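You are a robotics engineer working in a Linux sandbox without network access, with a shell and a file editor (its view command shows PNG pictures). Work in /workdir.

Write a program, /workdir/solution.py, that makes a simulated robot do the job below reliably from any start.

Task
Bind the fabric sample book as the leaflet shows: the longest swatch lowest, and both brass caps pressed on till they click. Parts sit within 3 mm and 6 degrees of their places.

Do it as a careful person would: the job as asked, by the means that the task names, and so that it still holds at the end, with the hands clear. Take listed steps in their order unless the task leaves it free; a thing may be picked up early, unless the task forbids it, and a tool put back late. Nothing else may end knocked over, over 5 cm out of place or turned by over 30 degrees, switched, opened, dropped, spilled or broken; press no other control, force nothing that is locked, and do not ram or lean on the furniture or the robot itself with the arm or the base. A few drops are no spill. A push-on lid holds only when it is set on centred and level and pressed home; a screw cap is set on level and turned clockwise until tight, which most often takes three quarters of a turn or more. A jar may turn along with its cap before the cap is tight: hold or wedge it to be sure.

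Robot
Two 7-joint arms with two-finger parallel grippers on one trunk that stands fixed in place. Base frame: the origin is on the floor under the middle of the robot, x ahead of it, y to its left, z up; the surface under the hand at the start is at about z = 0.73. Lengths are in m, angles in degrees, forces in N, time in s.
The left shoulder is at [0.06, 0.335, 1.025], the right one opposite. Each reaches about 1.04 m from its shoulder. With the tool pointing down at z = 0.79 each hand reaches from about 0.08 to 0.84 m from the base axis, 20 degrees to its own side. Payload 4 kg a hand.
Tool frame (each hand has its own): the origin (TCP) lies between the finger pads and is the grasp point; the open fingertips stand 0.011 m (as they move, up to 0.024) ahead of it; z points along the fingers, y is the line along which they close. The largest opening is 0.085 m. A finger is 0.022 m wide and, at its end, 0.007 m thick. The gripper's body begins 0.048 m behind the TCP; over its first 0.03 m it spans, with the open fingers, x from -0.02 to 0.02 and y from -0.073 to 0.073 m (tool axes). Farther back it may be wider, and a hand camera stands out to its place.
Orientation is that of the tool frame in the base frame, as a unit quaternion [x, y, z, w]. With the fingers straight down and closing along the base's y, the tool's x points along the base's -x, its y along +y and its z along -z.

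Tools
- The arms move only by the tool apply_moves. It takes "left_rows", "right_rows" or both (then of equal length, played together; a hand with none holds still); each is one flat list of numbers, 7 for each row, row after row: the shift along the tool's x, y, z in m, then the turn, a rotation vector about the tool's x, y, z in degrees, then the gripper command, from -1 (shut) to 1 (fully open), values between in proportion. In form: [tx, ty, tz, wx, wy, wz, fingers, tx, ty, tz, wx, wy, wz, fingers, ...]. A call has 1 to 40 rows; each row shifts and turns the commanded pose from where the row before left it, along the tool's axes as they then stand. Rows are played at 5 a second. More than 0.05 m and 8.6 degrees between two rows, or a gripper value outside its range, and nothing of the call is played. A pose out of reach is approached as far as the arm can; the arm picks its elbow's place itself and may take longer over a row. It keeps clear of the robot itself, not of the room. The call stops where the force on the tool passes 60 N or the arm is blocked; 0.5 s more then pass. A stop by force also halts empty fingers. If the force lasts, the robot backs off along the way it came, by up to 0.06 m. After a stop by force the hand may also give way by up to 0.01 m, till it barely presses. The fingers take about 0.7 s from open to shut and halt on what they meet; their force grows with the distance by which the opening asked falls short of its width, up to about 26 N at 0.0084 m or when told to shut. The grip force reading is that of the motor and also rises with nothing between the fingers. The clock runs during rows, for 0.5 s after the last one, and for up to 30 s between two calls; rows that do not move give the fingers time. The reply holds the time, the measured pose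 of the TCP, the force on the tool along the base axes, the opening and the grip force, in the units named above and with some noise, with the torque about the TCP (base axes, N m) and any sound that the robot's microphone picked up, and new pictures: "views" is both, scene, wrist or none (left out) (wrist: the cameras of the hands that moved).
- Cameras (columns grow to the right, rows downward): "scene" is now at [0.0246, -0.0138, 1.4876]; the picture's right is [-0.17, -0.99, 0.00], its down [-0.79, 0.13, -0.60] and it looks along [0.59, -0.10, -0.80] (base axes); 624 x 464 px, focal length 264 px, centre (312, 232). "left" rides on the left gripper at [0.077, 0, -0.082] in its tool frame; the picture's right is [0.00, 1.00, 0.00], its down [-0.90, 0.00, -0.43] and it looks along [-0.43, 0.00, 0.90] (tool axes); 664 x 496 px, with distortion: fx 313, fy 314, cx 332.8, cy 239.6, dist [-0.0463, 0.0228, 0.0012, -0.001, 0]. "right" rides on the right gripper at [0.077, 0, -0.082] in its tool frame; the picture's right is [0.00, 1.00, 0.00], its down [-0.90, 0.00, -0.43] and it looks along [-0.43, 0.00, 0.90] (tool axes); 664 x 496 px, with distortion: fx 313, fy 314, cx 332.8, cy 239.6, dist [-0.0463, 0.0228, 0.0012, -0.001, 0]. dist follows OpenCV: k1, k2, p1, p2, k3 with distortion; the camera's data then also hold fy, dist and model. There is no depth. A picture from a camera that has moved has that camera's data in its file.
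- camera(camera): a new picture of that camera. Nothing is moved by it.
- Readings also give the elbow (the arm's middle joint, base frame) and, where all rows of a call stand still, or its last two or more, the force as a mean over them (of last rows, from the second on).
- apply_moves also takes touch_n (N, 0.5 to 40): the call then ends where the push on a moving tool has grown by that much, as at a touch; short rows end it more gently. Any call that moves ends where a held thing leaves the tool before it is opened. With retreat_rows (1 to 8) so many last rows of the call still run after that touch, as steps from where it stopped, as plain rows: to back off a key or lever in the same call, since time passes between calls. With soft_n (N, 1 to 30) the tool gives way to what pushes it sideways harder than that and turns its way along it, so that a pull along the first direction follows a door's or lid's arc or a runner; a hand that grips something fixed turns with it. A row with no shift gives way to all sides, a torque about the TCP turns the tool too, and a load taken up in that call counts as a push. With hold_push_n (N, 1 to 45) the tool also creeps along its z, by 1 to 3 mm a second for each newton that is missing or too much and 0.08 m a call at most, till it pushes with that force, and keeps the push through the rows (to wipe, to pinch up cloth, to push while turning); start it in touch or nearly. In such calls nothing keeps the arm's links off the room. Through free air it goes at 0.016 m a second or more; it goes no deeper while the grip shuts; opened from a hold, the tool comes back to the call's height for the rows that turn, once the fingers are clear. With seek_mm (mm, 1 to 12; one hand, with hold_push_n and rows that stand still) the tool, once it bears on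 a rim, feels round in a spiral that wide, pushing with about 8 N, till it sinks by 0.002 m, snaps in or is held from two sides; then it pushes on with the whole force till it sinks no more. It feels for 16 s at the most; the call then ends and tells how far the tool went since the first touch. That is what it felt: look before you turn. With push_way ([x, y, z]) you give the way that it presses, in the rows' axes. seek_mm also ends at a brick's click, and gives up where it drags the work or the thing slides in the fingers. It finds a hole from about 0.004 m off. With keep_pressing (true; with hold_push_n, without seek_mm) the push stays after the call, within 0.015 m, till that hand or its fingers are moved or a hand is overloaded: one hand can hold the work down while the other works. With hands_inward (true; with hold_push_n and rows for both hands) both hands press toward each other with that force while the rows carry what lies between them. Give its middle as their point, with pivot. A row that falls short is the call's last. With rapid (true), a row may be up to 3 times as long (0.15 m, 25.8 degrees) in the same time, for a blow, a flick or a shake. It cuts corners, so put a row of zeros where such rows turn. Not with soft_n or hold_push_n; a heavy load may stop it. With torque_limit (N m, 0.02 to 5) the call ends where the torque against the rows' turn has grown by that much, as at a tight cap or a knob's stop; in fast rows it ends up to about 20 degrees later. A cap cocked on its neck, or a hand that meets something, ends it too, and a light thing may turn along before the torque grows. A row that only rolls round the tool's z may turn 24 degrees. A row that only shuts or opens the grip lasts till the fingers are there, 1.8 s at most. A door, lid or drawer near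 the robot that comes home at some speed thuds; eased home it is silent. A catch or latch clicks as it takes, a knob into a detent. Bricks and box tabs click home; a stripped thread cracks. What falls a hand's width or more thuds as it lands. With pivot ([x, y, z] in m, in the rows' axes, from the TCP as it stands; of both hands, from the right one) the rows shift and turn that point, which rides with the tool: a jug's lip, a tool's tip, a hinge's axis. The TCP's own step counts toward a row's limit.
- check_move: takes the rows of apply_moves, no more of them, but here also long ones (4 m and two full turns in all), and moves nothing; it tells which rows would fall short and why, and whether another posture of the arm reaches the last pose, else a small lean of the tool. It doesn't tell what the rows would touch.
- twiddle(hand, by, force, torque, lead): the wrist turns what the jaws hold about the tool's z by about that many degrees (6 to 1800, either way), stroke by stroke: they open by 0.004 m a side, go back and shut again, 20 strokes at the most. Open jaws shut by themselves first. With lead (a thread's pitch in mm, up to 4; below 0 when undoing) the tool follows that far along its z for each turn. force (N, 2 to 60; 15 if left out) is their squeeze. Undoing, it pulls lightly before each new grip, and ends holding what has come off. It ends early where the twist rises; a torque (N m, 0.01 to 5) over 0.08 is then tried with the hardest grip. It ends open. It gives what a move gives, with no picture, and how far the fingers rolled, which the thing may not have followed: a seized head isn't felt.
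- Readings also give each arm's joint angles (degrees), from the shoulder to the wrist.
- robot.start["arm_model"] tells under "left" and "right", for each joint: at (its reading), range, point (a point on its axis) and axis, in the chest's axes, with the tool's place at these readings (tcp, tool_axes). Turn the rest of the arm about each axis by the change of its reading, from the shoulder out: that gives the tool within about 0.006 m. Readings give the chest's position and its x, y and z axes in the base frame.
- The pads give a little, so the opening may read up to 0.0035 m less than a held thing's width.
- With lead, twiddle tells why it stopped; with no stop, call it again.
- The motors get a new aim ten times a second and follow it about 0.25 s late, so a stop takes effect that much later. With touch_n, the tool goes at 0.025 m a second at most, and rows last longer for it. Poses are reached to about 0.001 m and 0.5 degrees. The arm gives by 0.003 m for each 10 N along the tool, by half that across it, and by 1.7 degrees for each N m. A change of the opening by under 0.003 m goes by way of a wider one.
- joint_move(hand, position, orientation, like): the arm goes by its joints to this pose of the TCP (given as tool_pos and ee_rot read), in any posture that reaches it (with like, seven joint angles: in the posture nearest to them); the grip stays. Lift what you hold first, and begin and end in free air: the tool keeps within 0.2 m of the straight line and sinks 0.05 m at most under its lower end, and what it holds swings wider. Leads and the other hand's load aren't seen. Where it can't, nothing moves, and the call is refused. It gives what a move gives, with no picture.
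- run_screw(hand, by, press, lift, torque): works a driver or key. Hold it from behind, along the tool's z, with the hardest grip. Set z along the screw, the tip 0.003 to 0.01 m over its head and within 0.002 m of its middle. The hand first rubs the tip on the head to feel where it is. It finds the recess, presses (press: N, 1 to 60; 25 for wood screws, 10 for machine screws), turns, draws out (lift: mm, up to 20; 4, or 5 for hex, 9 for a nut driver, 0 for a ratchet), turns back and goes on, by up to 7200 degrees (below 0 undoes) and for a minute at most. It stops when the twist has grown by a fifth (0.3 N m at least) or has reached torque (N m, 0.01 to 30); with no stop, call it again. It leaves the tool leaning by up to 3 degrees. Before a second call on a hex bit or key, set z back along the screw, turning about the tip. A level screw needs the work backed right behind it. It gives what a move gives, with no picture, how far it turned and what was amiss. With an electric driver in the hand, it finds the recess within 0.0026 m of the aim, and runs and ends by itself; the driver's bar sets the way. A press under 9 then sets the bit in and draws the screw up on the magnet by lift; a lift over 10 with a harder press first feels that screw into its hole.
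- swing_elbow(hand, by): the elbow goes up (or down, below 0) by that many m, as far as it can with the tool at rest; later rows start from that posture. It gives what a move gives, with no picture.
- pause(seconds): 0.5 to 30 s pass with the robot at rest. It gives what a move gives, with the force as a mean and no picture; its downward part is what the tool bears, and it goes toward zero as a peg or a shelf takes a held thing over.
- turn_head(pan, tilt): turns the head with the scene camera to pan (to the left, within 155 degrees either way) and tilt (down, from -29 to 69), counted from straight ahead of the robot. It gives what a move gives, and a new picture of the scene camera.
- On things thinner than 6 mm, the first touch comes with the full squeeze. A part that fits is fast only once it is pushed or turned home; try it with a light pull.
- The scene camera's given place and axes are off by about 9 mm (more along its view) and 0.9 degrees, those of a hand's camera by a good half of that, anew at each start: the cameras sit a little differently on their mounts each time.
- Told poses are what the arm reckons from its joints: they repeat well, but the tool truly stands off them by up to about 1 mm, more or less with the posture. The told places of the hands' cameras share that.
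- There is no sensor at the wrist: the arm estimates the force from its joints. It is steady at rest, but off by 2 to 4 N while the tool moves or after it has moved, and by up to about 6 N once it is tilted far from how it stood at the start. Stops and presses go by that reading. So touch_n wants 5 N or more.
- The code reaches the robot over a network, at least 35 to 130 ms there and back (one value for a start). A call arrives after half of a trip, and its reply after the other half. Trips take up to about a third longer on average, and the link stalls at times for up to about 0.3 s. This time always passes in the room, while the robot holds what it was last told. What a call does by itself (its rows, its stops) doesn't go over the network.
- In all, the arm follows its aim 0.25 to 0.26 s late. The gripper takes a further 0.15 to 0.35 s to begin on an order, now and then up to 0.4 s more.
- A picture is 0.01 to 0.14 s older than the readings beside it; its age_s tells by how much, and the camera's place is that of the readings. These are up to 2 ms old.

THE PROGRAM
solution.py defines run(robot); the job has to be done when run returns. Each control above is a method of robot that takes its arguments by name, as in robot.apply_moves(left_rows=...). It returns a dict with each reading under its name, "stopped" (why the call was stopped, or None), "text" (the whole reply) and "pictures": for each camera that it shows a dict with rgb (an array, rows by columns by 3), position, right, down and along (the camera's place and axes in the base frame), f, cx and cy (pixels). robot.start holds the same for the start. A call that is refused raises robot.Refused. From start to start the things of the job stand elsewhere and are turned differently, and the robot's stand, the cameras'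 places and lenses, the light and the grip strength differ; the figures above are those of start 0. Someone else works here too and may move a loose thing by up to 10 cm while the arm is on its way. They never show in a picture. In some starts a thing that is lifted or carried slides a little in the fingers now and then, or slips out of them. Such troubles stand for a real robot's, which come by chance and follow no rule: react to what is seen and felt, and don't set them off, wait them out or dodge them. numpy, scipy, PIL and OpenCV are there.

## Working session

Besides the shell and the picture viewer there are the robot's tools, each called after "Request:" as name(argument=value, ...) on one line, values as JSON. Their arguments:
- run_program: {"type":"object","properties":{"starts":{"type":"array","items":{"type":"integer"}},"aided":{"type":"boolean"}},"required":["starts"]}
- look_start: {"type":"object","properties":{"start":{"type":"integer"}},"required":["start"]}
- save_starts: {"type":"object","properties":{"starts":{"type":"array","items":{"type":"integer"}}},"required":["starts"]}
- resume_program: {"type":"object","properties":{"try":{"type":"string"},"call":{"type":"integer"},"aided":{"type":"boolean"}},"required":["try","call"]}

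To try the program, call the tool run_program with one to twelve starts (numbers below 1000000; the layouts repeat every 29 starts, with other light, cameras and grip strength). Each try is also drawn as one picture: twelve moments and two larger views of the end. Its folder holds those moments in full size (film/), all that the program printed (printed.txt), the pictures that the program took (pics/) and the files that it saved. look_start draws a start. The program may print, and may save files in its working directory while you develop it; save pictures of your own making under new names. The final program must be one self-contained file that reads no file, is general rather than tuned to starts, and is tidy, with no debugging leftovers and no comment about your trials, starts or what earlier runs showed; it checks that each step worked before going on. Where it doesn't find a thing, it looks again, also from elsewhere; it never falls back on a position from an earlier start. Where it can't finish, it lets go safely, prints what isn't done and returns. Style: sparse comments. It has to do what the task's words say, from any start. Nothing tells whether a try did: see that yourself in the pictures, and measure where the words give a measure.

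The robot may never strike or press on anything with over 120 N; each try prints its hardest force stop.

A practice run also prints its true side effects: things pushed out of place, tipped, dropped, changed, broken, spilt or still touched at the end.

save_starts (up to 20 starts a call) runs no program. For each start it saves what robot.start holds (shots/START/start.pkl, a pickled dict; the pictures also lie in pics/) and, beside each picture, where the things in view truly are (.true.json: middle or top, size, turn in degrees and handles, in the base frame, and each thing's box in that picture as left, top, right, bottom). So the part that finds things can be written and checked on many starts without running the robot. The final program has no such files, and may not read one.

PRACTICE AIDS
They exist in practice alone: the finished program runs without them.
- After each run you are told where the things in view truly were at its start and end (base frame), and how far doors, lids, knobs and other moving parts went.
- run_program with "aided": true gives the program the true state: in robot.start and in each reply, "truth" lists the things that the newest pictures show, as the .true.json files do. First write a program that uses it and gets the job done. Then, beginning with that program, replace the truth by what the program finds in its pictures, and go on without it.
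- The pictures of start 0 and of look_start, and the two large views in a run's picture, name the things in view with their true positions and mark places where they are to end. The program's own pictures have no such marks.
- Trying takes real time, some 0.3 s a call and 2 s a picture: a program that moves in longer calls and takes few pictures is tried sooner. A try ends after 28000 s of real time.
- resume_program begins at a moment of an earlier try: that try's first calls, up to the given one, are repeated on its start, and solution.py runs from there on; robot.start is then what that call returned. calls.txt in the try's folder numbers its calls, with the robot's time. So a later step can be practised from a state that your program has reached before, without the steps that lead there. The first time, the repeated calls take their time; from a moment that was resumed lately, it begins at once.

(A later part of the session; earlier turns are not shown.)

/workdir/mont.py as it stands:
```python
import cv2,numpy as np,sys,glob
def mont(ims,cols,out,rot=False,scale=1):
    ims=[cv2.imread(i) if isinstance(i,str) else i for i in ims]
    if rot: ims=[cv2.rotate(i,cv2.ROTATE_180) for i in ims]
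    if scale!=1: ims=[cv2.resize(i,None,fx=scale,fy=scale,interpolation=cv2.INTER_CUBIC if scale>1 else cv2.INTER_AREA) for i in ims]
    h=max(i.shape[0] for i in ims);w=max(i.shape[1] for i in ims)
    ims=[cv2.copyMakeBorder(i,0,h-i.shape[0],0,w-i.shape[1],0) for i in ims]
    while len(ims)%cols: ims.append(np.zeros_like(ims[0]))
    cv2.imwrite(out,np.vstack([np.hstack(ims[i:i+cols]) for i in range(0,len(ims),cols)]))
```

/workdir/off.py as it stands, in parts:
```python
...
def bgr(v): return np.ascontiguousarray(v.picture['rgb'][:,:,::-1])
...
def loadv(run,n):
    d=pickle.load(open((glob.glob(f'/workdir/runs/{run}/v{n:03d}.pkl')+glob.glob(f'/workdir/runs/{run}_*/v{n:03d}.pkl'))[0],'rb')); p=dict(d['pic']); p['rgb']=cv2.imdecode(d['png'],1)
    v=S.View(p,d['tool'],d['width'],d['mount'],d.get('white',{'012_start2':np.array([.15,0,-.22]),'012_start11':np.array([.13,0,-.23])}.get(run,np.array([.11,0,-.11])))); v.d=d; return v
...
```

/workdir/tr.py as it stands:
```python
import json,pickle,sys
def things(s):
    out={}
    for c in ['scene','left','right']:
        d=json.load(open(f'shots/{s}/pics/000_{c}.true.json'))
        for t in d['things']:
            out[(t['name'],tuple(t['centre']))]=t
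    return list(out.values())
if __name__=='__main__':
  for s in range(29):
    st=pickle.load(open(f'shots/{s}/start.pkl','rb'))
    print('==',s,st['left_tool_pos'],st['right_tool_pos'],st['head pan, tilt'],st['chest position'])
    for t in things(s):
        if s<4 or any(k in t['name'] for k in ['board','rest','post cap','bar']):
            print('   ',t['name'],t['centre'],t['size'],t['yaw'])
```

```bash
cd /workdir && cat src/h_job.py
```

```text
class Binder:
    def __init__(self, robot):
        self.hands = [Hand(robot, "left"), Hand(robot, "right")]
        self.hand, self.calibrated = self.hands[0], []
        self.board = None
        self.lying, self.homes, self.places, self.mirages = {}, {}, [], []
        self.fixtures, self.bounds = np.zeros((0, 3)), np.outer([-np.inf, np.inf], [1, 1, 1])
        self.stack, self.capped, self.clicks = [], set(), 0
        self.grasp, self.tried, self.troubled = None, [], False

    def bind(self):
        self.survey()
        for part in LAYERS:
            self.insist(f"put the {part.name} on the posts", self.lay, part)
            self.stack.append(part)
        for index in range(len(HOLES)):
            self.insist("press a cap on till it clicks", self.cap, index)
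        if self.heard("pop"):
            for index in range(len(HOLES)):
                self.insist("press a loosened cap home", self.tighten, index)
        self.finish()

    def insist(self, what, step, subject):
        self.tried = []
        for attempt in range(8):
            try:
                return step(subject, attempt)
            except Trouble as trouble:
                print(f"Trying again to {what}: {trouble}.")
                self.troubled = True
                self.make_safe()
        raise Trouble(f"could not {what}")

    def heard(self, *sounds):
        return sum(sound in sounds for hand in self.hands for sound in hand.heard)

    def use(self, hand):
        for other in self.hands:
            if other is not hand:
                other.park()
        self.hand = hand
        return hand

    def finish(self):
        self.make_safe()
        with contextlib.suppress(Trouble):
            if self.board is not None:
                self.hand.travel(self.hand.viewpoint(self.board[:3, 3], 0.38, 0, 40), within=0.01)

    # Finding things

    def survey(self):
        for hand in self.hands:
            self.insist(f"make out the kit with the {hand.side} camera", self.prepare, hand)
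        self.homes = {part: self.lying[part][0] for part in LAYERS if self.lying.get(part)}
        self.places = list(self.lying.get(CAP, []))
        # The ribs of the rests run under the layers, and the leaflet leans back just beyond the kit.
        ribs = [carry(pose, grid(np.arange(part.back - 0.05, part.front + 0.05, 0.004), (-RIBS_HALF, RIBS_HALF), [0]))
                for part, pose in self.homes.items()]
        kit = np.vstack([rim_points(part, pose) for part, pose in self.solids()])
        self.bounds = np.array([kit.min(0), kit.max(0)])
        leaflet = grid([self.bounds[1, 0] + 0.022], np.arange(-0.45, 0.45, 0.012), np.arange(0.01, 0.2, 0.02))
        self.fixtures = np.vstack(ribs + [leaflet + np.outer(leaflet[:, 2], [0.4, 0, 0]) + UP * self.hand.table])

    def prepare(self, hand, _):
        """Calibrates the hand's camera, and notes the things that it sees meanwhile."""
        self.use(hand).park()
        views, sights, solved = self.look_round(hand)
        self.adopt(hand, views, *solved)
        self.calibrated = self.hands[:self.hands.index(hand) + 1]
        self.adopt(hand, views, *(calibrate(sights, self.touch_board(hand), 0.2 * MM) or solved))

    def look_round(self, hand):
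        """Views the headers on this arm's side from enough directions to calibrate its camera."""
        views, sights = [], []
        for index, (heading, lean, distance) in enumerate(SURVEY + SURVEY):
            headers = np.array([sight.pose[:3, 3] for sight in sights])
            if len(headers) > 1:
                side = headers[headers[:, 1] * hand.outward > (headers[:, 1] * hand.outward).max() - 0.12]
                middle = (side.min(0) + side.max(0)) / 2
            else:
                middle = np.array([0.6, (0.05, 0.2, -0.1)[index % 3] * hand.outward, hand.table])
            heading *= hand.outward
            view = hand.look_from(hand.viewpoint(carry(frame(middle, heading), [-0.06, 0, 0]), distance, heading, lean), 0.0)
            if view:
                views.append(view)
                sights += sight_headers(view, hand.table)
                solved = len(views) > 5 and calibrate(sights, hand.table, 5 * MM)
                if solved:
                    return views, sights, solved
        raise Trouble("the swatches were not found")

    def adopt(self, hand, views, mount, white, table):
        hand.mount, hand.white, hand.table = mount, white, table
        for view in views:
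            view.white = white
            view.set_mount(mount)
            self.take_in(view, [BOARD, BAR, CAP] + SWATCHES)

    def touch_board(self, hand):
        """The table's height as this arm feels it on the empty board."""
        felt = [hand.table]
        for _ in range(3):
            if self.board is None:
                self.search(BOARD)
            self.look_at_book()
            pose = self.pressing_pose(self.use(hand), carry(self.board, [-0.09, 0, 0]), 0)
            hand.travel(pose, 0.0)
            touched = hand.feel(shifted(pose, -UP * 8 * MM)) > 1.5 * MM
            height = hand.lowest(hand.pose) + BOARD.low
            hand.rise()
            if touched and min(abs(height - other) for other in felt) < 2.5 * MM:
                return height
            felt += [height] if touched else []
        return hand.table

    def take_in(self, view, parts):
        """Notes where the view shows these parts, and gives those that it shows."""
        table, seen = self.hand.table, []
        if BOARD in parts:
            for found in sorted(see_boards(view, table, self.capped), key=lambda item: item.score)[-1:]:
                self.board = found.pose
                seen.append(BOARD)
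        sights = [(CAP, found) for found in see_caps(view, table, self.troubled)] if CAP in parts else []
        sights += [(BAR, see_bar(view, table))] if BAR in parts else []
        wanted = [part for part in parts if part in SWATCHES]
        if wanted:
            sights += see_swatches(view, table)
        if len(wanted) == 1:
            sights.append((wanted[0], see_fallen_swatch(view, table, wanted[0])))
        for part, found in sorted((sight for sight in sights if sight[1]), key=lambda sight: sight[1].score):
            if part not in self.stack and not self.is_false(view, part, found.pose):
                self.remember(part, self.resting(view, part, found))
                seen.append(part)
        return seen

    def solids(self):
        """All known things with their poses."""
        things = [(part, pose) for part, poses in self.lying.items() for pose in poses]
        if self.board is not None:
            things += [(part, shifted(self.board, UP * level * SWATCHES[0].high)) for level, part in enumerate(self.stack)]
            things.append((BOARD, self.board))
        return things

    def supports(self, part, pose):
        """The heights of the things that lie under the part's middle."""
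        tops = []
        for other, place in self.solids():
            x, y, z = middle_of(part, inverse(place) @ pose)
            if other is not part and other.back < x < other.front and abs(y) < other.half and z > other.high - 3 * MM:
                tops.append(place[2, 3] + other.high)
        return sorted(tops)

    def resting(self, view, part, found):
        table = self.hand.table
        return levelled(view, part, found, self.supports(part, found.pose)[-1:] or [table, table + REST_HEIGHT])

    def is_false(self, view, part, pose):
        """Whether a sight is really one of the book, of the leaflet, or of something already found to be no cap."""
        if self.board is None or part in SWATCHES:
            return False
        if part is BAR:
            x, y, z = carry(inverse(self.board), pose[:3, 3])
            return z < 0 and abs(y) < 0.02 and BOARD.back < x < BOARD.front
        others = [*carry(self.board, np.vstack([HOLES + UP * z for z in np.linspace(0, POST_HEIGHT, 7)])), *self.mirages]
        return pose[0, 3] > self.bounds[1, 0] + 0.05 \
            or min(np.linalg.norm(view.raised(middle_of(CAP, pose), other[2]) - other) for other in others) < 7 * MM

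    def remember(self, part, pose):
        self.forget(part, pose)
        self.lying[part].insert(0, pose)

    def forget(self, part, pose):
        self.lying[part] = [other for other in self.lying.get(part, []) if part is CAP
                            and np.linalg.norm((middle_of(CAP, other) - middle_of(CAP, pose))[:2]) > 14 * MM]

    def search(self, part):
        """Looks for the part, first around the working hand, then over the whole bench."""
        here = carry(self.hand.pose, [0, 0, 0]) * [1, 1, 0]
        spots = [(here * [0, 1, 0] + [np.clip(here[0], 0.45, 0.70), 0, 0], 0.27)]
        spots += [(spot, 0.28) for spot in sorted(grid((0.47, 0.66), (-0.24, 0, 0.24), [0]), key=lambda s: np.linalg.norm(s - here))]
        for heading, lean in ((0, 25), (50, 20), (-50, 20)):
            for spot, distance in spots:
                poses = [(hand, hand.viewpoint(spot + UP * hand.table, distance, heading, lean)) for hand in self.calibrated]
                hand, pose = min(poses, key=lambda item: item[0].strain(item[1]) + 0.5 * (item[0] is not self.hand))
                view = self.use(hand).look_from(pose, 0.085)
                if view and part in self.take_in(view, [part, BOARD]):
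                    return
        self.mirages = []
        raise Trouble(f"the {part.name} was not found")

    def examine_cap(self, pose):
        """Looks at a strayed cap from several sides, to tell how high it lies and which way up."""
        middle, obstacles = middle_of(CAP, pose), self.obstacles()
        spots = [spot for spot in middle + EXAMINATION if spot[1] == middle[1] or self.bounds[0, 1] < spot[1] < self.bounds[1, 1]]
        rounds = []
        for hand in self.hands:
            poses = [hand.above(hand.viewpoint(spot, 0.17, 0, 25)) for spot in spots]
            rounds.append((hand, [pose for pose in poses if hand.strain(pose) < 1 and clearance(pose, 0.085, 0.085, obstacles) > 0]))
        hand, poses = max(rounds, key=lambda item: len(item[1]) + 0.5 * (item[0] is self.hand))
        views = [self.use(hand).look_from(viewpoint, 0.085) for viewpoint in poses]
        found = see_strayed_cap([view for view in views if view], middle, hand.table)
        if found is None:
            self.mirages.append(middle)
        return found

    def find_posts(self, view, capped=None):
        found = fit_posts(view, self.board, self.capped if capped is None else capped)
        if found:
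            tips = view.raised(carry(found.pose, UP * POST_HEIGHT), self.hand.table - BOARD.low + POST_HEIGHT)
            self.board = frame(tips - UP * POST_HEIGHT, yaw_of(found.pose))
        return found is not None

    def view_of_book(self):
        poses = [(hand, hand.viewpoint(carry(self.board, [-0.012, 0, 0.03]), 0.16, heading, lean))
                 for hand in self.calibrated for heading in (yaw_of(self.board), 0) for lean in (22, 32, 42)]
        hand, pose = min(poses, key=lambda item: 3 * item[0].strain(item[1]) + (item[0] is not self.hand))
        self.use(hand).travel(pose, 0.07)
        return hand.look()

    def look_at_book(self):
        """A view of the posts from above, wherever the board now is."""
        for _ in range(3):
            view = self.view_of_book()
            if self.find_posts(view):
                return view
            if not self.take_in(view, [BOARD]):
                self.search(BOARD)
        raise Trouble("the posts were not found")

    # Picking up and putting down

    def seat(self, index=None):
        """Where the next layer, or the cap of this post, belongs."""
        return self.board @ frame(UP * sum(part.high for part in self.stack) + (0 if index is None else HOLES[index]))

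    def obstacles(self):
        points = [self.fixtures] + [rim_points(part, pose) for part, pose in self.solids()]
        for index, hole in enumerate(HOLES):
            radius, top = (CAP.half, 0.053) if index in self.capped else (0.003, POST_HEIGHT)
            points.append(carry(self.board, hole + circle(radius, 8) + UP * top))
        return np.vstack(points)

    def plan(self, part, pose, seat):
        """The fingers reach under a part on its own rest, and stay above what a strayed one may lie on."""
        if part is CAP or tilt_of(pose) > 0 or self.supports(part, pose):
            depth = -1.5 * MM if part in SWATCHES else -2 * MM
        elif part in self.homes and gap(self.homes[part], pose) < 6 * MM:
            depth = 3 * MM if part in SWATCHES else 1 * MM
        else:
            depth = 0.0
        return choose_grasp(self.hands, part, pose, depth, seat, self.obstacles(), self.tried)

    def locate(self, part):
        """Takes the next known pose of the part, after a search if need be. A fallen cap is stood up first."""
        for _ in range(8):
            if not self.lying.get(part):
                self.search(part)
            pose = self.lying[part][0]
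            self.forget(part, pose)
            if part is CAP and self.troubled:
                pose = self.examine_cap(pose)
                if pose is None:
                    continue
                self.forget(CAP, pose)
                if tilt_of(pose) > 30:
                    self.turn_over(pose)
                    continue
            return pose
        raise Trouble(f"the {part.name} could not be made ready to take")

    def turn_over(self, pose):
        places = [place for place in self.places if not self.supports(CAP, shifted(place, UP))
                  and all(gap(place, other) > 0.025 for other in self.lying[CAP])]
        grasp, release = choose_turnover(self.hands, pose, places or [frame(pose[:3, 3])], self.obstacles(), self.tried)
        hand = self.go_over(grasp)
        self.grab(grasp)
        release = shifted(release, UP * (hand.table - carry(release, corners_of(CAP))[:, 2].min()))
        hand.travel(self.carrying(release))
        self.set_down(release)
        self.remember(CAP, release)

    def go_over(self, grasp):
        self.tried.append(grasp.tool)
        self.use(grasp.hand).travel(grasp.tool, grasp.opening)
        self.tried.pop()
        return grasp.hand

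    def approach(self, part, seat):
        """Goes over the part until a fresh picture shows it where the grasp expects it."""
        for _ in range(6):
            pose = self.locate(part)
            grasp = self.plan(part, pose, seat)
            view = self.go_over(grasp).look()
            guesses = [shifted(pose, view.raised(pose[:3, 3], pose[2, 3] + rise) - pose[:3, 3])
                       for rise in ([0] if part is CAP else [0, 0.006, -0.006, 0.012, -0.012])]
            found = refit(view, part, guesses, slack(3, 0.5, 1, 1) if part is CAP else slack(3, 4, 1 if part is BAR else 4, 3))
            if not found or found.score < (0.6 if part is BAR else 0.7):
                self.take_in(view, [part])
                continue
            seen = self.resting(view, part, found)
            self.remember(part, seen)
            if gap(seen, pose) < 4 * MM and angle_between(seen, pose) < 4:
                change = seen @ inverse(pose)
                return grasp._replace(lying=change @ grasp.lying, tool=change @ grasp.tool)
        raise Trouble(f"the {part.name} could not be made out from close by")

    def grab(self, grasp):
        """Feels its way down to the grasp and closes the fingers."""
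        hand, part = grasp.hand, grasp.part
        self.grasp = grasp
        self.tried.append(grasp.tool)
        self.remember(part, grasp.lying)
        near = shifted(grasp.tool, UP * 18 * MM)
        if hand.pose[2, 3] > near[2, 3] and hand.feel(near, 10) > 12 * MM:
            raise Trouble(f"the hand met something on its way to the {part.name}")
        hand.move(near, 1 * MM, 0.02)
        if hand.feel(grasp.tool) > 4 * MM:
            raise Trouble(f"the fingers met something beside the {part.name}")
        hand.set_fingers(2 * part.half - 4 * MM if part in SWATCHES else 0.0)
        if not hand.grips(part) or hand.width > 2 * part.half + 2.5 * MM:
            hand.set_fingers(grasp.opening)
            raise Trouble(f"the fingers did not get the {part.name}")
        hand.load, hand.held = part, inverse(hand.pose) @ grasp.lying
        self.forget(part, grasp.lying)
        self.tried.pop()

    def see_load(self, view):
        """Measures how the part now sits in the fingers; it may have slid along them or tipped."""
        hand, part = self.hand, self.hand.load
        pivot = frame([0, 0, finger_reach(hand.width) - 8 * MM])
        slides = sorted(grid((0, -0.006, 0.006, -0.012, 0.012), (0, -12, 12, -25, 25), (0, -0.006, 0.006)),
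                        key=lambda slide: np.linalg.norm(slide * [1, 0.0005, 1]))
        guesses = [view.tool @ pivot @ frame([x, 0, z], turn=Rotation.from_euler("y", pitch, degrees=True))
                   @ inverse(pivot) @ hand.held for x, pitch, z in slides]
        sigma = slack(3, 1, 2, 1) if part is CAP else slack(3, 3, 2 if part is BAR else 5, 2)
        found = refit(view, part, guesses, sigma, known=part in SWATCHES)
        if not found:
            raise Trouble(f"the {part.name} was not seen in the fingers")
        found = steadied(view, part, found, guesses[0], 5 if part in SWATCHES else 2)
        before, hand.held = hand.held, inverse(view.tool) @ found.pose
        view.paint(view.clear, carry(found.pose, corners_of(part)))
        return gap(before, hand.held), angle_between(before, hand.held)

    def carrying(self, pose):
        """The tool's pose that brings its load to this pose; a slight tilt is left as it is."""
        hand = self.hand
        tool = pose @ inverse(hand.held)
        heading, lean, roll = hand.angles(tool)
        turn = frame(turn=attitude(heading, lean, np.sign(roll) * max(abs(roll) - 3, 0)))
        return shifted(turn, pose[:3, 3] - carry(turn, hand.held[:3, 3]))

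    def set_down(self, pose):
        """Lowers the load onto the level of this pose, opens and rises."""
        hand, part = self.hand, self.hand.load
        tool = self.carrying(pose)
        tool = shifted(tool, UP * (carry(pose, corners_of(part))[:, 2].min() + 1 * MM - hand.lowest(tool)))
        if hand.feel(tool, 9) > 5 * MM:
            hand.wriggle()
            hand.feel(tool, 9)
        hand.let_go(2 * part.half + (6 if part is CAP else 12) * MM)
        hand.rise()

    def make_safe(self):
        """Puts back what the hand holds, and lifts the hand clear."""
        hand = self.hand
        try:
            if hand.load:
                part, place = hand.load, self.grasp.lying
                if part in LAYERS and tilt_of(place) > 0:
                    place = self.homes.get(part, frame(place[:3, 3], yaw_of(place)))
                hand.travel(self.carrying(place))
                self.set_down(place)
                self.remember(part, place)
            hand.rise()
        except Trouble as trouble:
            print(f"While making room: {trouble}.")

    # Binding

    def line_up(self, seat_of):
        """Stops short of the posts, where one picture shows both them and the load, then goes over them."""
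        hand = self.hand
        for _ in range(4):
            expected = seat_of()
            hand.travel(self.carrying(expected @ frame([-0.03, 0, 0])))
            view = hand.look()
            _, tipped = self.see_load(view)
            if not self.find_posts(view):
                if not self.take_in(view, [BOARD]):
                    self.make_safe()
                    self.search(BOARD)
                    raise Trouble("the board had moved")
            elif tipped < 8 and gap(expected, seat_of()) < 6 * MM:
                over = frame([*seat_of()[:2, 3], self.board[2, 3] + POST_HEIGHT + 5 * MM], yaw_of(seat_of()))
                hand.move(self.carrying(over), 0.6 * MM, 0.02)
                return over
        raise Trouble(f"the {hand.load.name} could not be lined up with the posts")

    def enter(self, seat_of, depth):
        """Lowers the load until the posts are in it."""
        hand = self.hand
        for _ in range(4):
            over = self.line_up(seat_of)
            hand.feel(self.carrying(shifted(over, -UP * (5 * MM + depth))), 9)
            before = hand.held
            slid, tipped = self.see_load(hand.look())
            if slid < 2 * MM and tipped < 4:
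                hand.held = before
            off = (hand.pose @ hand.held - over)[:3, 3]
            if np.linalg.norm(off[:2]) < 2.2 * MM or off[2] < -8 * MM:
                return
            print(f"The {hand.load.name} missed the post; lining it up again.")
        raise Trouble(f"the {hand.load.name} did not go onto the post")

    def misfit(self, view, part):
        """How far the part stands above its seat on the posts; None if it is not on them."""
        seat = self.seat()
        found = refit(view, part, [shifted(seat, UP * rise) for rise in (0, 0.006, 0.012, 0.02)], slack(2, 4, 4, 2))
        if not found:
            return None
        off = inverse(seat) @ found.pose
        return off[2, 3] if np.linalg.norm(off[:2, 3]) < 2.5 * MM and abs(yaw_of(off)) < 4 else None

    def is_seated(self, part):
        """Looks whether the part lies on the stack, and feels if that is in doubt."""
        view = self.view_of_book()
        if not self.find_posts(view):
            if part in self.take_in(view, [part]):
                return False
            view = self.look_at_book()
        rise = self.misfit(view, part)
        if rise is None:
            self.take_in(view, [part])
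            return False
        if rise > 2.5 * MM:
            rise = self.push(carry(self.seat(), [-0.02 if part is not BAR else 0, 0, part.high]), rise, 8)
        return rise < 2.5 * MM

    def lay(self, part, attempt):
        if attempt and not self.lying.get(part) and self.is_seated(part):
            return
        self.grab(self.approach(part, self.seat()))
        self.enter(self.seat, 7 * MM)
        self.set_down(self.seat())
        if not self.is_seated(part):
            raise Trouble("it does not lie on the stack")

    def pressing_pose(self, hand, point, heading):
        """The shut fingers, as upright as the arm's reach allows, with their lowest edge on the point."""
        poses = []
        for lean in range(0, 46, 5):
            turn = frame(turn=attitude(heading, lean))
            poses.append(shifted(turn, point - carry(turn, [-0.011 * min(lean / 5, 0.9), 0, finger_reach(0)])))
        return min(poses, key=lambda pose: hand.strain(pose) + hand.angles(pose)[1] / 100)

    def push(self, point, rise, force):
        """Presses on the point with shut fingers; gives how far above it they stayed."""
        hand = self.hand
        pose = self.pressing_pose(hand, point, wrap(yaw_of(self.board), 180))
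        hand.travel(pose, 0.0)
        hand.move(shifted(pose, UP * (rise + 5 * MM)), 0.7 * MM, 0.02)
        hand.feel(pose)
        hand.press(force)
        rise = hand.lowest(hand.pose) - point[2]
        hand.rise()
        return rise

    def has_cap(self, index):
        """Looks whether a cap sits on this post."""
        self.capped = self.capped - {index}
        for _ in range(2):
            view = self.view_of_book()
            for capped in (self.capped | {index}, self.capped):
                if self.find_posts(view, capped):
                    self.capped = capped
                    self.take_in(view, [CAP])
                    return index in capped
            if not self.take_in(view, [BOARD]):
                self.search(BOARD)
        raise Trouble("the posts were not found")

    def cap(self, index, attempt):
        def seat_of():
            return frame(self.seat(index)[:3, 3], wrap(yaw_of(self.board), 180))

        if not (attempt and self.has_cap(index)):
            self.grab(self.approach(CAP, seat_of()))
            hand = self.hand
            self.clicks = self.heard("snap", "click")
            self.enter(seat_of, 5 * MM)
            hand.press(15)
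            hand.let_go(2 * CAP.half + 6 * MM)
            hand.rise()
        for force in (20, 28, 36):
            if not self.has_cap(index):
                raise Trouble("the cap is not on its post")
            if self.heard("snap", "click") > self.clicks:
                return
            self.push(carry(seat_of(), UP * CAP.high), 3 * MM, force)
        raise Trouble("no click was heard")

    def tighten(self, index, _):
        if self.has_cap(index):
            self.push(carry(self.seat(index), UP * CAP.high), 3 * MM, 25)
        else:
            self.cap(index, 0)


# How an arm looks at the swatches first: heading, lean and the camera's distance.
SURVEY = [(0, 25, 0.36), (-80, 15, 0.27), (-35, 38, 0.24), (0, 12, 0.22), (40, 30, 0.30), (80, 20, 0.25),
          (0, 40, 0.28), (-55, 10, 0.32), (25, 10, 0.26)]
# From where it looks at a strayed cap.
EXAMINATION = np.array([(0, 0, 0), (-0.1, 0, 0), (0, 0.11, 0), (0.08, 0, 0), (0, -0.11, 0)])


def run(robot):
    binder = Binder(robot)
    try:
        binder.bind()
        print("The book is bound.")
    except Trouble as trouble:
        print(f"Not finished: {trouble}.")
        binder.finish()
```

```bash
cd /workdir && cat dev.py build.sh ed.py off.py show.py log.sh short.sh; ls; ls v | head -50
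```

```text
# ---- development logging ----
import pickle as _pk, time as _tm
_T = {"n": 0, "truth": {}}
_LOG = open("log.txt", "w", buffering=1)
_print = print
def _log(*a): _print(*a, file=_LOG)
def print(*a): _print(*a); _log(*a)
def _d(P):
    return f"{np.round(P[:3, 3] * 1000, 1)} {np.round(rotation(P).as_euler('ZYX', degrees=True), 1)}"
class _Robot:
    def __init__(s, r): s.r = r; s.start = r.start; s.Refused = r.Refused; s.calls = 0
    def apply_moves(s, **k):
        o = s.r.apply_moves(**k); s.calls += 1
        h = "left" if "left_rows" in k else "right"
        ex = [l for l in o["text"].splitlines() if l.startswith("heard") or "short" in l]
        if o["stopped"] or ex or "hold_push_n" in k:
            _log(f"  [{s.calls}] {h} stop={'TOUCH' if 'as was asked' in (o['stopped'] or '') else (o['stopped'] or '')[:110]} {[e[:150] for e in ex]} at {o[h + '_tool_pos']} F={o[h + '_force']} w={o[h + '_gripper_width']}")
        _T["clock"] = o["clock"]
        return o
    def check_move(s, **k):
        o = s.r.check_move(**k); s.calls += 1
        if "short" in o["text"]: _log("  CHECK", o["text"][:220])
        return o
    def joint_move(s, **k):
        s.calls += 1; _log("  JOINT_MOVE", k["hand"]); return s.r.joint_move(**k)
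    def camera(s, **k):
        o = s.r.camera(**k); s.calls += 1; _T["last"] = o.get("truth", []); _T["call"] = s.calls
        for t in _T["last"]:
            old = _T["truth"].setdefault(t["name"], [])
            c = np.array(t["centre"])
            if not any(np.linalg.norm(c - q) < 0.006 for q in old):
                if len(old) >= (2 if "post cap" in t["name"] or "rest" in t["name"] else 1) and c[2] < 0.775 and "adopt" in _T: _log("  MOVED", t["name"], old[-1], "->", c, t["yaw"] + 90, t.get("tilt"))
                old.append(c)
        return o
_look = Hand.look
def look(self):
    v = _look(self); _T["n"] += 1
    import inspect
    who = inspect.stack()[1].function
    if who == "look_from": who = [f.function for f in inspect.stack()[2:4] if f.function != "<listcomp>"][0]
    ok, jpg = cv2.imencode(".png", np.asarray(v.picture["rgb"]))
    _pk.dump(dict(pic={k: x for k, x in v.picture.items() if k != "rgb"}, png=jpg, tool=v.tool, width=v.width, mount=self.mount, white=self.white, table=self.table, truth=_T["last"], held=self.held, load=self.load and self.load.name, who=who), open(f"v{_T['n']:03d}.pkl", "wb"))
    _log(f" v{_T['n']} [{_T['call']}] {self.side} {who} t={_T['clock']} j={[int(j) for j in self.joints]}")
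    return v
Hand.look = look
def _wrap(cls, name, show):
    f = getattr(cls, name)
    def g(self, *a, **k):
        r = f(self, *a, **k); _T[name] = 1; _log("   ", name, show(self, r, *a)); return r
    setattr(cls, name, g)
def _tr(key):
    return [(t["centre"], t["yaw"] + 90, t.get("tilt")) for t in _T["last"] if key.split()[-1 if "swatch" not in key else 0] in t["name"] and "leg" not in t["name"]]
_wrap(Binder, "adopt", lambda s, r, h, v, m, w, t: f"{h.side} {np.round(m[:3]*1000,1)} {np.round(np.degrees(m[3:]),2)} table {t:.4f} known {[(p.name.split()[0], len(x)) for p, x in s.lying.items()]} board {s.board is not None and _d(s.board)}")
_wrap(Binder, "approach", lambda s, r, p, se: f"{p.name} {r.hand.side} {_d(r.lying)} ang {np.round(r.hand.angles(r.tool))} open {r.opening:.3f} truth {_tr(p.name)}")
_wrap(Binder, "see_load", lambda s, r, v: f"slid {r[0]*1000:.1f} tipped {r[1]:.1f} at {_d(v.tool @ s.hand.held)} truth {_tr(s.hand.load.name)}")
_wrap(Binder, "find_posts", lambda s, r, v, *a: f"{r} {a} {_d(s.board)}")
_wrap(Binder, "misfit", lambda s, r, v, p: f"{r if r is None else round(r*1000,1)}")
_wrap(Hand, "feel", lambda s, r, g, *a: f"short {r*1000:.1f} off {np.round((s.pose - g)[:2, 3]*1000, 1)}")
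_wrap(Binder, "push", lambda s, r, *a: f"{r*1000:.1f}")
_sf = Hand.set_fingers
def set_fingers(self, o):
    w = self.width; _sf(self, o)
    if o < w: _log(f"    shut to {o:.4f}: {self.width}")
Hand.set_fingers = set_fingers
_run = run
def run(robot):
    np.set_printoptions(suppress=True)
    t0 = _tm.process_time(); r = _Robot(robot)
    _run(r); print("calls", r.calls, "pictures", _T["n"], "cpu", round(_tm.process_time() - t0), "clock", _T["clock"])

# ---- practice: let go of the load at a random moment of the carry ----
_DROPS = {}
_RNG = np.random.default_rng(0)
_play, _line_up = Hand.play, Binder.line_up
def line_up(self, seat_of):
    key = (self.hand.load.name, len(self.capped))
    left = _T.setdefault("drops", {}).setdefault(key, _DROPS.get(key[0].split()[-1], 0))
    _T["drop"] = None
    if left > 0 and _RNG.random() < left:
        _T["drops"][key] -= 1
        _T["drop"] = int(_RNG.choice([0, 1, 1, 1, 1, 1, 2]))
    elif left < 1: _T["drops"][key] = 0
    try: return _line_up(self, seat_of)
    finally: _T["drop"] = None
def play(self, rows, **o):
    if self.load and _T.get("drop") is not None and not o:
        _T["drop"] -= 1
        if _T["drop"] < 0:
            _T["drop"] = None
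            k = int(_RNG.integers(0, len(rows)))
            f = [2 * (self.opening if i < k else 2 * self.load.half + 0.012) / 0.085 - 1 for i in range(len(rows) + 2)]
            rows = list(rows) + [np.zeros(6)] * 2
            self.note(self.robot.apply_moves(**{self.side + "_rows": [float(v) for r, g in zip(rows, f) for v in (*r, g)]}))
            name, self.load, self.opening = self.load.name, None, self.width
            raise Trouble(f"PRACTICE drop of the {name} in row {k} of {len(rows) - 2}")
    return _play(self, rows, **o)
Hand.play, Binder.line_up = play, line_up
def _mouth(P): return f"mid {np.round(middle_of(CAP, P) * 1000, 1)} tilt {tilt_of(P):.0f} mouth {np.degrees(np.arctan2(-P[1, 2], -P[0, 2])):.0f}"
_wrap(Binder, "examine_cap", lambda s, r, p: f"{r is not None and _mouth(r)} truth {_tr('post cap')}")
_ct = choose_turnover
def choose_turnover(*a):
    g, P = _ct(*a); _log(f"    turnover {g.hand.side} pick {np.round(g.hand.angles(g.tool))} open {g.opening:.3f} release {np.round(g.hand.angles(P @ inverse(g.lying) @ g.tool))} {_mouth(P)}"); return g, P
_run2 = run
def run(robot):
    global _RNG
    _RNG = np.random.default_rng(int(np.asarray(robot.start["pictures"]["left"]["rgb"]).sum()) + _SEED)
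    _run2(robot)
#!/bin/bash
# ./build.sh [final | "{'cap': 2}" [seed]]
cd /workdir; cat src/[a-z]_*.py > solution.py
if [ "$1" != final ]; then cat dev.py >> solution.py; echo "_DROPS = ${1:-{\}}; _SEED = ${2:-0}" >> solution.py; fi
python -c "import ast;ast.parse(open('solution.py').read())"; wc -l solution.py
def sub(p,*pairs):
    p='/workdir/'+p; s=open(p).read()
    for a,b in pairs:
        assert s.count(a)==1,(p,a,s.count(a)); s=s.replace(a,b)
    open(p,'w').write(s)
def between(p,a,b,new):
    p='/workdir/'+p; s=open(p).read(); i=s.index(a); j=s.index(b,i) if b else len(s)
    open(p,'w').write(s[:i]+new+s[j:])
import pickle,glob,numpy as np,cv2,sys,types,json
from scipy.spatial.transform import Rotation
from mont import mont
from tr import things
S=types.ModuleType('S')
exec(compile(''.join(open(f).read() for f in sorted(glob.glob('/workdir/src/[a-z]_*.py'))),'S','exec'),S.__dict__)
def startview(s,h):
    st=pickle.load(open(f'shots/{s}/start.pkl','rb'))
    return S.View(st['pictures'][h],S.frame(st[h+'_tool_pos'],turn=Rotation.from_quat(st[h+'_ee_rot'])),st[h+'_gripper_width'],np.zeros(6),np.array([.1,0,-.12]))
def oldview(f,mount=np.zeros(6)):
    o=pickle.load(open(f,'rb')); p=list(o['pictures'].values())[0]
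    return S.View(p,S.frame(o['tool'][0],turn=Rotation.from_quat(o['tool'][1])),o['width'],mount)
def truepose(t):
    a=t['yaw']+90; c=np.array(t['centre'],float)
    if 'swatch' in t['name']: return S.frame(c,a)@S.frame([t['size'][1]/2-0.013,0,-0.002])
    if 'board' in t['name']: return S.frame(c,a)@S.frame([0.07,0,-0.018])
    if 'bar' in t['name']: return S.frame(c,a)@S.frame([0,0,-0.004])
    return S.frame(c,a)@S.frame([0,0,-0.0063])
def bgr(v): return np.ascontiguousarray(v.picture['rgb'][:,:,::-1])
def overlay(v,pose,outlines,centre=None,half=30,scale=8,reach=1.5,img=None):
    im=bgr(v) if img is None else img
    c=v.project(pose[:3,3]) if centre is None else v.project(np.array(centre))
    M=np.array([[scale,0,(half-c[0])*scale],[0,scale,(half-c[1])*scale]],float)
    out=cv2.warpAffine(im,M,(2*half*scale,2*half*scale),flags=cv2.INTER_CUBIC)
    for o in outlines:
        E=S.seek_edges(v,pose,o,reach*0.001)
        if not E: continue
        _,pts,n,e,st,_=E
        for a,b,s in zip(v.project(S.carry(pose,pts)),e,st):
            cv2.circle(out,tuple(np.round(M@[*a,1]).astype(int)),2,(0,255,0),-1)
            if s>0.25: cv2.circle(out,tuple(np.round(M@[*b,1]).astype(int)),1,(0,0,255),-1)
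    return out
def loadv(run,n):
    d=pickle.load(open((glob.glob(f'/workdir/runs/{run}/v{n:03d}.pkl')+glob.glob(f'/workdir/runs/{run}_*/v{n:03d}.pkl'))[0],'rb')); p=dict(d['pic']); p['rgb']=cv2.imdecode(d['png'],1)
    v=S.View(p,d['tool'],d['width'],d['mount'],d.get('white',{'012_start2':np.array([.15,0,-.22]),'012_start11':np.array([.13,0,-.23])}.get(run,np.array([.11,0,-.11])))); v.d=d; return v
def part(name): return [p for p in S.LAYERS+[S.CAP,S.BOARD] if name in p.name][0]
def dd(P): return f"{np.round(P[:3,3]*1000,1)} {np.round(Rotation.from_matrix(P[:3,:3]).as_euler('ZYX',degrees=True),1)}"
np.set_printoptions(suppress=True)
from off import *
run=sys.argv[1]; ns=[int(a) for a in sys.argv[2].split(',')]; crop=len(sys.argv)>3
ims=[]
for n in ns:
    v=loadv(run,n); im=cv2.rotate(bgr(v),cv2.ROTATE_180)
    if crop: im=np.ascontiguousarray(im[110:400,150:510])
    cv2.putText(im,f"{n} {v.d['who']}",(4,16),0,0.6,(0,255,0),2); ims.append(im)
mont(ims,min(len(ims),4 if crop else 3),'v/a.png',scale=1 if crop or len(ims)<3 else 0.75)
#!/bin/bash
d=$(ls -d /workdir/runs/$1 /workdir/runs/$1_* 2>/dev/null | head -1)
sed -e 's/stopped in row [0-9]* ([a-z]* hand): //; s/the force on the tool changed by as much as was asked[^[]*/TOUCH /; s/; the commanded pose[^[]*/ /' $d/log.txt | cut -c1-${2:-170}
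#!/bin/bash
for d in /workdir/runs/$1_start*; do echo "== $(basename $d): $(tail -1 $d/printed.txt) | $(grep -E 'adopt' $d/log.txt | sed -E 's/.*table ([0-9.]+).*/\1/' | tr '\n' ' ')"; grep -E "MOVED.*(board|rest|bobbin)|JOINT|push |missed|While" $d/log.txt | cut -c1-150 | head -${2:-6}; done
body.py
build.sh
cal0r.pkl
capl.sh
dev.py
e1.py
e2.py
e3.py
e4.py
e5.py
e6.py
e7.py
e8.py
ed.py
exam.py
geo.py
lib0.py
log.sh
mont.py
off.py
pics
runs
short.sh
shots
show.py
solution.py
src
start0
t1.py
t10.py
t11.py
t12.py
t13.py
t14.py
t15.py
t16.py
t17.py
t18.py
t19.py
t2.py
t20.py
t21.py
t22.py
t23.py
t24.py
t25.py
t3.py
t4.py
t5.py
t6.py
t7.py
t8.py
t9.py
tr.py
v
a.png
b.png
r_a.png
r_b.png
r_c.png
r_d.png
r_e.png
s.png
solution_017.py
src_015
src_017
t11.pkl
t13.pkl
```

View /workdir/start0/pics/000_scene.png

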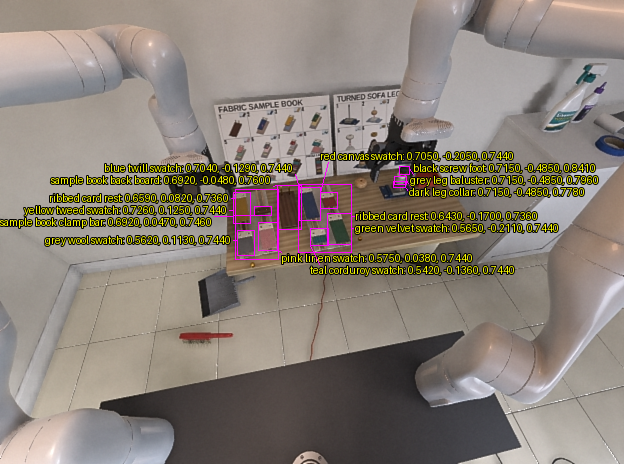

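```bash
cd /workdir && python - <<'E'
from off import *
ims=[]
for run,n in [('019_start25',24),('019_start31',17),('019_start31',18),('019_start25',3)]:
    v=loadv(run,n); im=cv2.rotate(bgr(v),cv2.ROTATE_180); cv2.putText(im,f"{run} {n} {v.d['who']}",(4,16),0,0.6,(0,255,0),2); ims.append(im)
mont(ims,2,'v/a.png',scale=1)
E
ls runs; ls runs/019_start25* | head -30; ./log.sh 019_start25 | tail -32; ./log.sh 019_start31 | tail -24
```

```text
002_start1
004_start0
005_start0
006_start0
007_start0
008_start0
009_start0
010_start0
011_start0
012_start1
012_start10
012_start11
012_start2
012_start3
012_start4
013_start13
013_start14
013_start17
013_start19
013_start2
013_start20
013_start24
013_start5
013_start6
013_start7
013_start8
013_start9
014_start12
014_start14
014_start15
014_start16
014_start18
014_start19
014_start21
014_start22
014_start23
014_start25
014_start8
014_start9
015_start16
015_start26
015_start27
015_start28
015_start4
015_start8
016_start30
016_start4
016_start60
016_start90
017_start101
017_start102
017_start103
017_start104
018_start4
019_start25
019_start31
019_start32
019_start33
020_start31
calls.txt
film
film.png
log.txt
pics
printed.txt
solution.py
v001.pkl
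v002.pkl
v003.pkl
v004.pkl
v005.pkl
v006.pkl
v007.pkl
v008.pkl
v009.pkl
v010.pkl
v011.pkl
v012.pkl
v013.pkl
v014.pkl
v015.pkl
v016.pkl
v017.pkl
v018.pkl
v019.pkl
v020.pkl
v021.pkl
v022.pkl
v023.pkl
Trying again to put the green swatch on the posts: PRACTICE drop of the green swatch in row 2 of 6.
  MOVED green velvet swatch [ 0.573 -0.136  0.744] -> [ 0.564 -0.03   0.742] -2.0 23
 v24 [120] right view_of_book t=182.0 j=[56, 49, 27, 80, -7, 37, -40]
    find_posts True () [636.2  32.7 741.2] [-4.8  0.   0. ]
    misfit None
Trying again to put the green swatch on the posts: it lies where no arm can take it.
 v25 [123] right view_of_book t=184.4 j=[56, 50, 27, 80, -7, 37, -40]
    find_posts True () [635.9  32.4 741.2] [-5.  0.  0.]
    misfit None
Trying again to put the green swatch on the posts: it lies where no arm can take it.
 v26 [126] right view_of_book t=186.6 j=[56, 50, 27, 79, -7, 38, -40]
    find_posts True () [636.   32.7 741.2] [-4.9  0.   0. ]
    misfit None
Trying again to put the green swatch on the posts: it lies where no arm can take it.
 v27 [129] right view_of_book t=188.8 j=[56, 50, 27, 80, -7, 37, -41]
    find_posts True () [636.   32.5 741.2] [-4.8  0.   0. ]
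    misfit None
Trying again to put the green swatch on the posts: it lies where no arm can take it.
 v28 [132] right view_of_book t=191.2 j=[56, 49, 27, 80, -7, 37, -40]
    find_posts True () [636.1  32.4 741.2] [-5.  0.  0.]
    misfit None
Trying again to put the green swatch on the posts: it lies where no arm can take it.
 v29 [135] right view_of_book t=193.6 j=[56, 50, 27, 80, -7, 37, -40]
    find_posts True () [635.8  32.7 741.2] [-4.9  0.   0. ]
    misfit None
Trying again to put the green swatch on the posts: it lies where no arm can take it.
 v30 [138] right view_of_book t=195.9 j=[56, 50, 27, 80, -7, 37, -40]
    find_posts True () [635.9  32.7 741.2] [-4.8  0.   0. ]
    misfit None
Trying again to put the green swatch on the posts: it lies where no arm can take it.
Not finished: could not put the green swatch on the posts.
calls 140 pictures 30 cpu 52 clock 199.1
 v19 [82] right view_of_book t=142.9 j=[-126, -67, -111, 72, -66, 56, 13]
    find_posts False () [740.8 -60.3 741.3] [0.4 0.  0. ]
 v20 [85] right approach t=146.4 j=[-121, -60, -117, 107, -114, 36, 78]
    approach blue swatch right [ 722.7 -122.5  732.7] [ 8.8 -1.  -4.2] ang [12. 42. -6.] open 0.056 truth [([0.657, -0.133, 0.735], 9.0, 5)]
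    feel short -0.1 off [-0.4 -0.1]
  [88] right stop=TOUCH [] at [0.6598, -0.1305, 0.7615] F=[0.6, -1.4, 1.3] w=0.0568
    feel short 5.4 off [ 1.1 -0. ]
Trying again to put the blue swatch on the posts: the fingers met something beside the blue swatch.
Trying again to put the blue swatch on the posts: it lies where no arm can take it.
 v21 [92] right view_of_book t=155.4 j=[-126, -66, -113, 71, -64, 56, 12]
    find_posts False () [740.8 -60.3 741.3] [0.4 0.  0. ]
Trying again to put the blue swatch on the posts: it lies where no arm can take it.
 v22 [95] right view_of_book t=157.7 j=[-126, -66, -113, 72, -64, 55, 12]
    find_posts False () [740.8 -60.3 741.3] [0.4 0.  0. ]
Trying again to put the blue swatch on the posts: it lies where no arm can take it.
 v23 [98] right view_of_book t=160.2 j=[-126, -66, -113, 72, -64, 55, 12]
    find_posts False () [740.8 -60.3 741.3] [0.4 0.  0. ]
Trying again to put the blue swatch on the posts: it lies where no arm can take it.
 v24 [101] right view_of_book t=162.6 j=[-126, -66, -113, 71, -64, 55, 12]
    find_posts False () [740.8 -60.3 741.3] [0.4 0.  0. ]
 v25 [104] right approach t=165.4 j=[-132, -59, -119, 83, -65, 52, 34]
Trying again to put the blue swatch on the posts: it lies where no arm can take it.
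Not finished: could not put the blue swatch on the posts.
calls 106 pictures 25 cpu 53 clock 167.7
```

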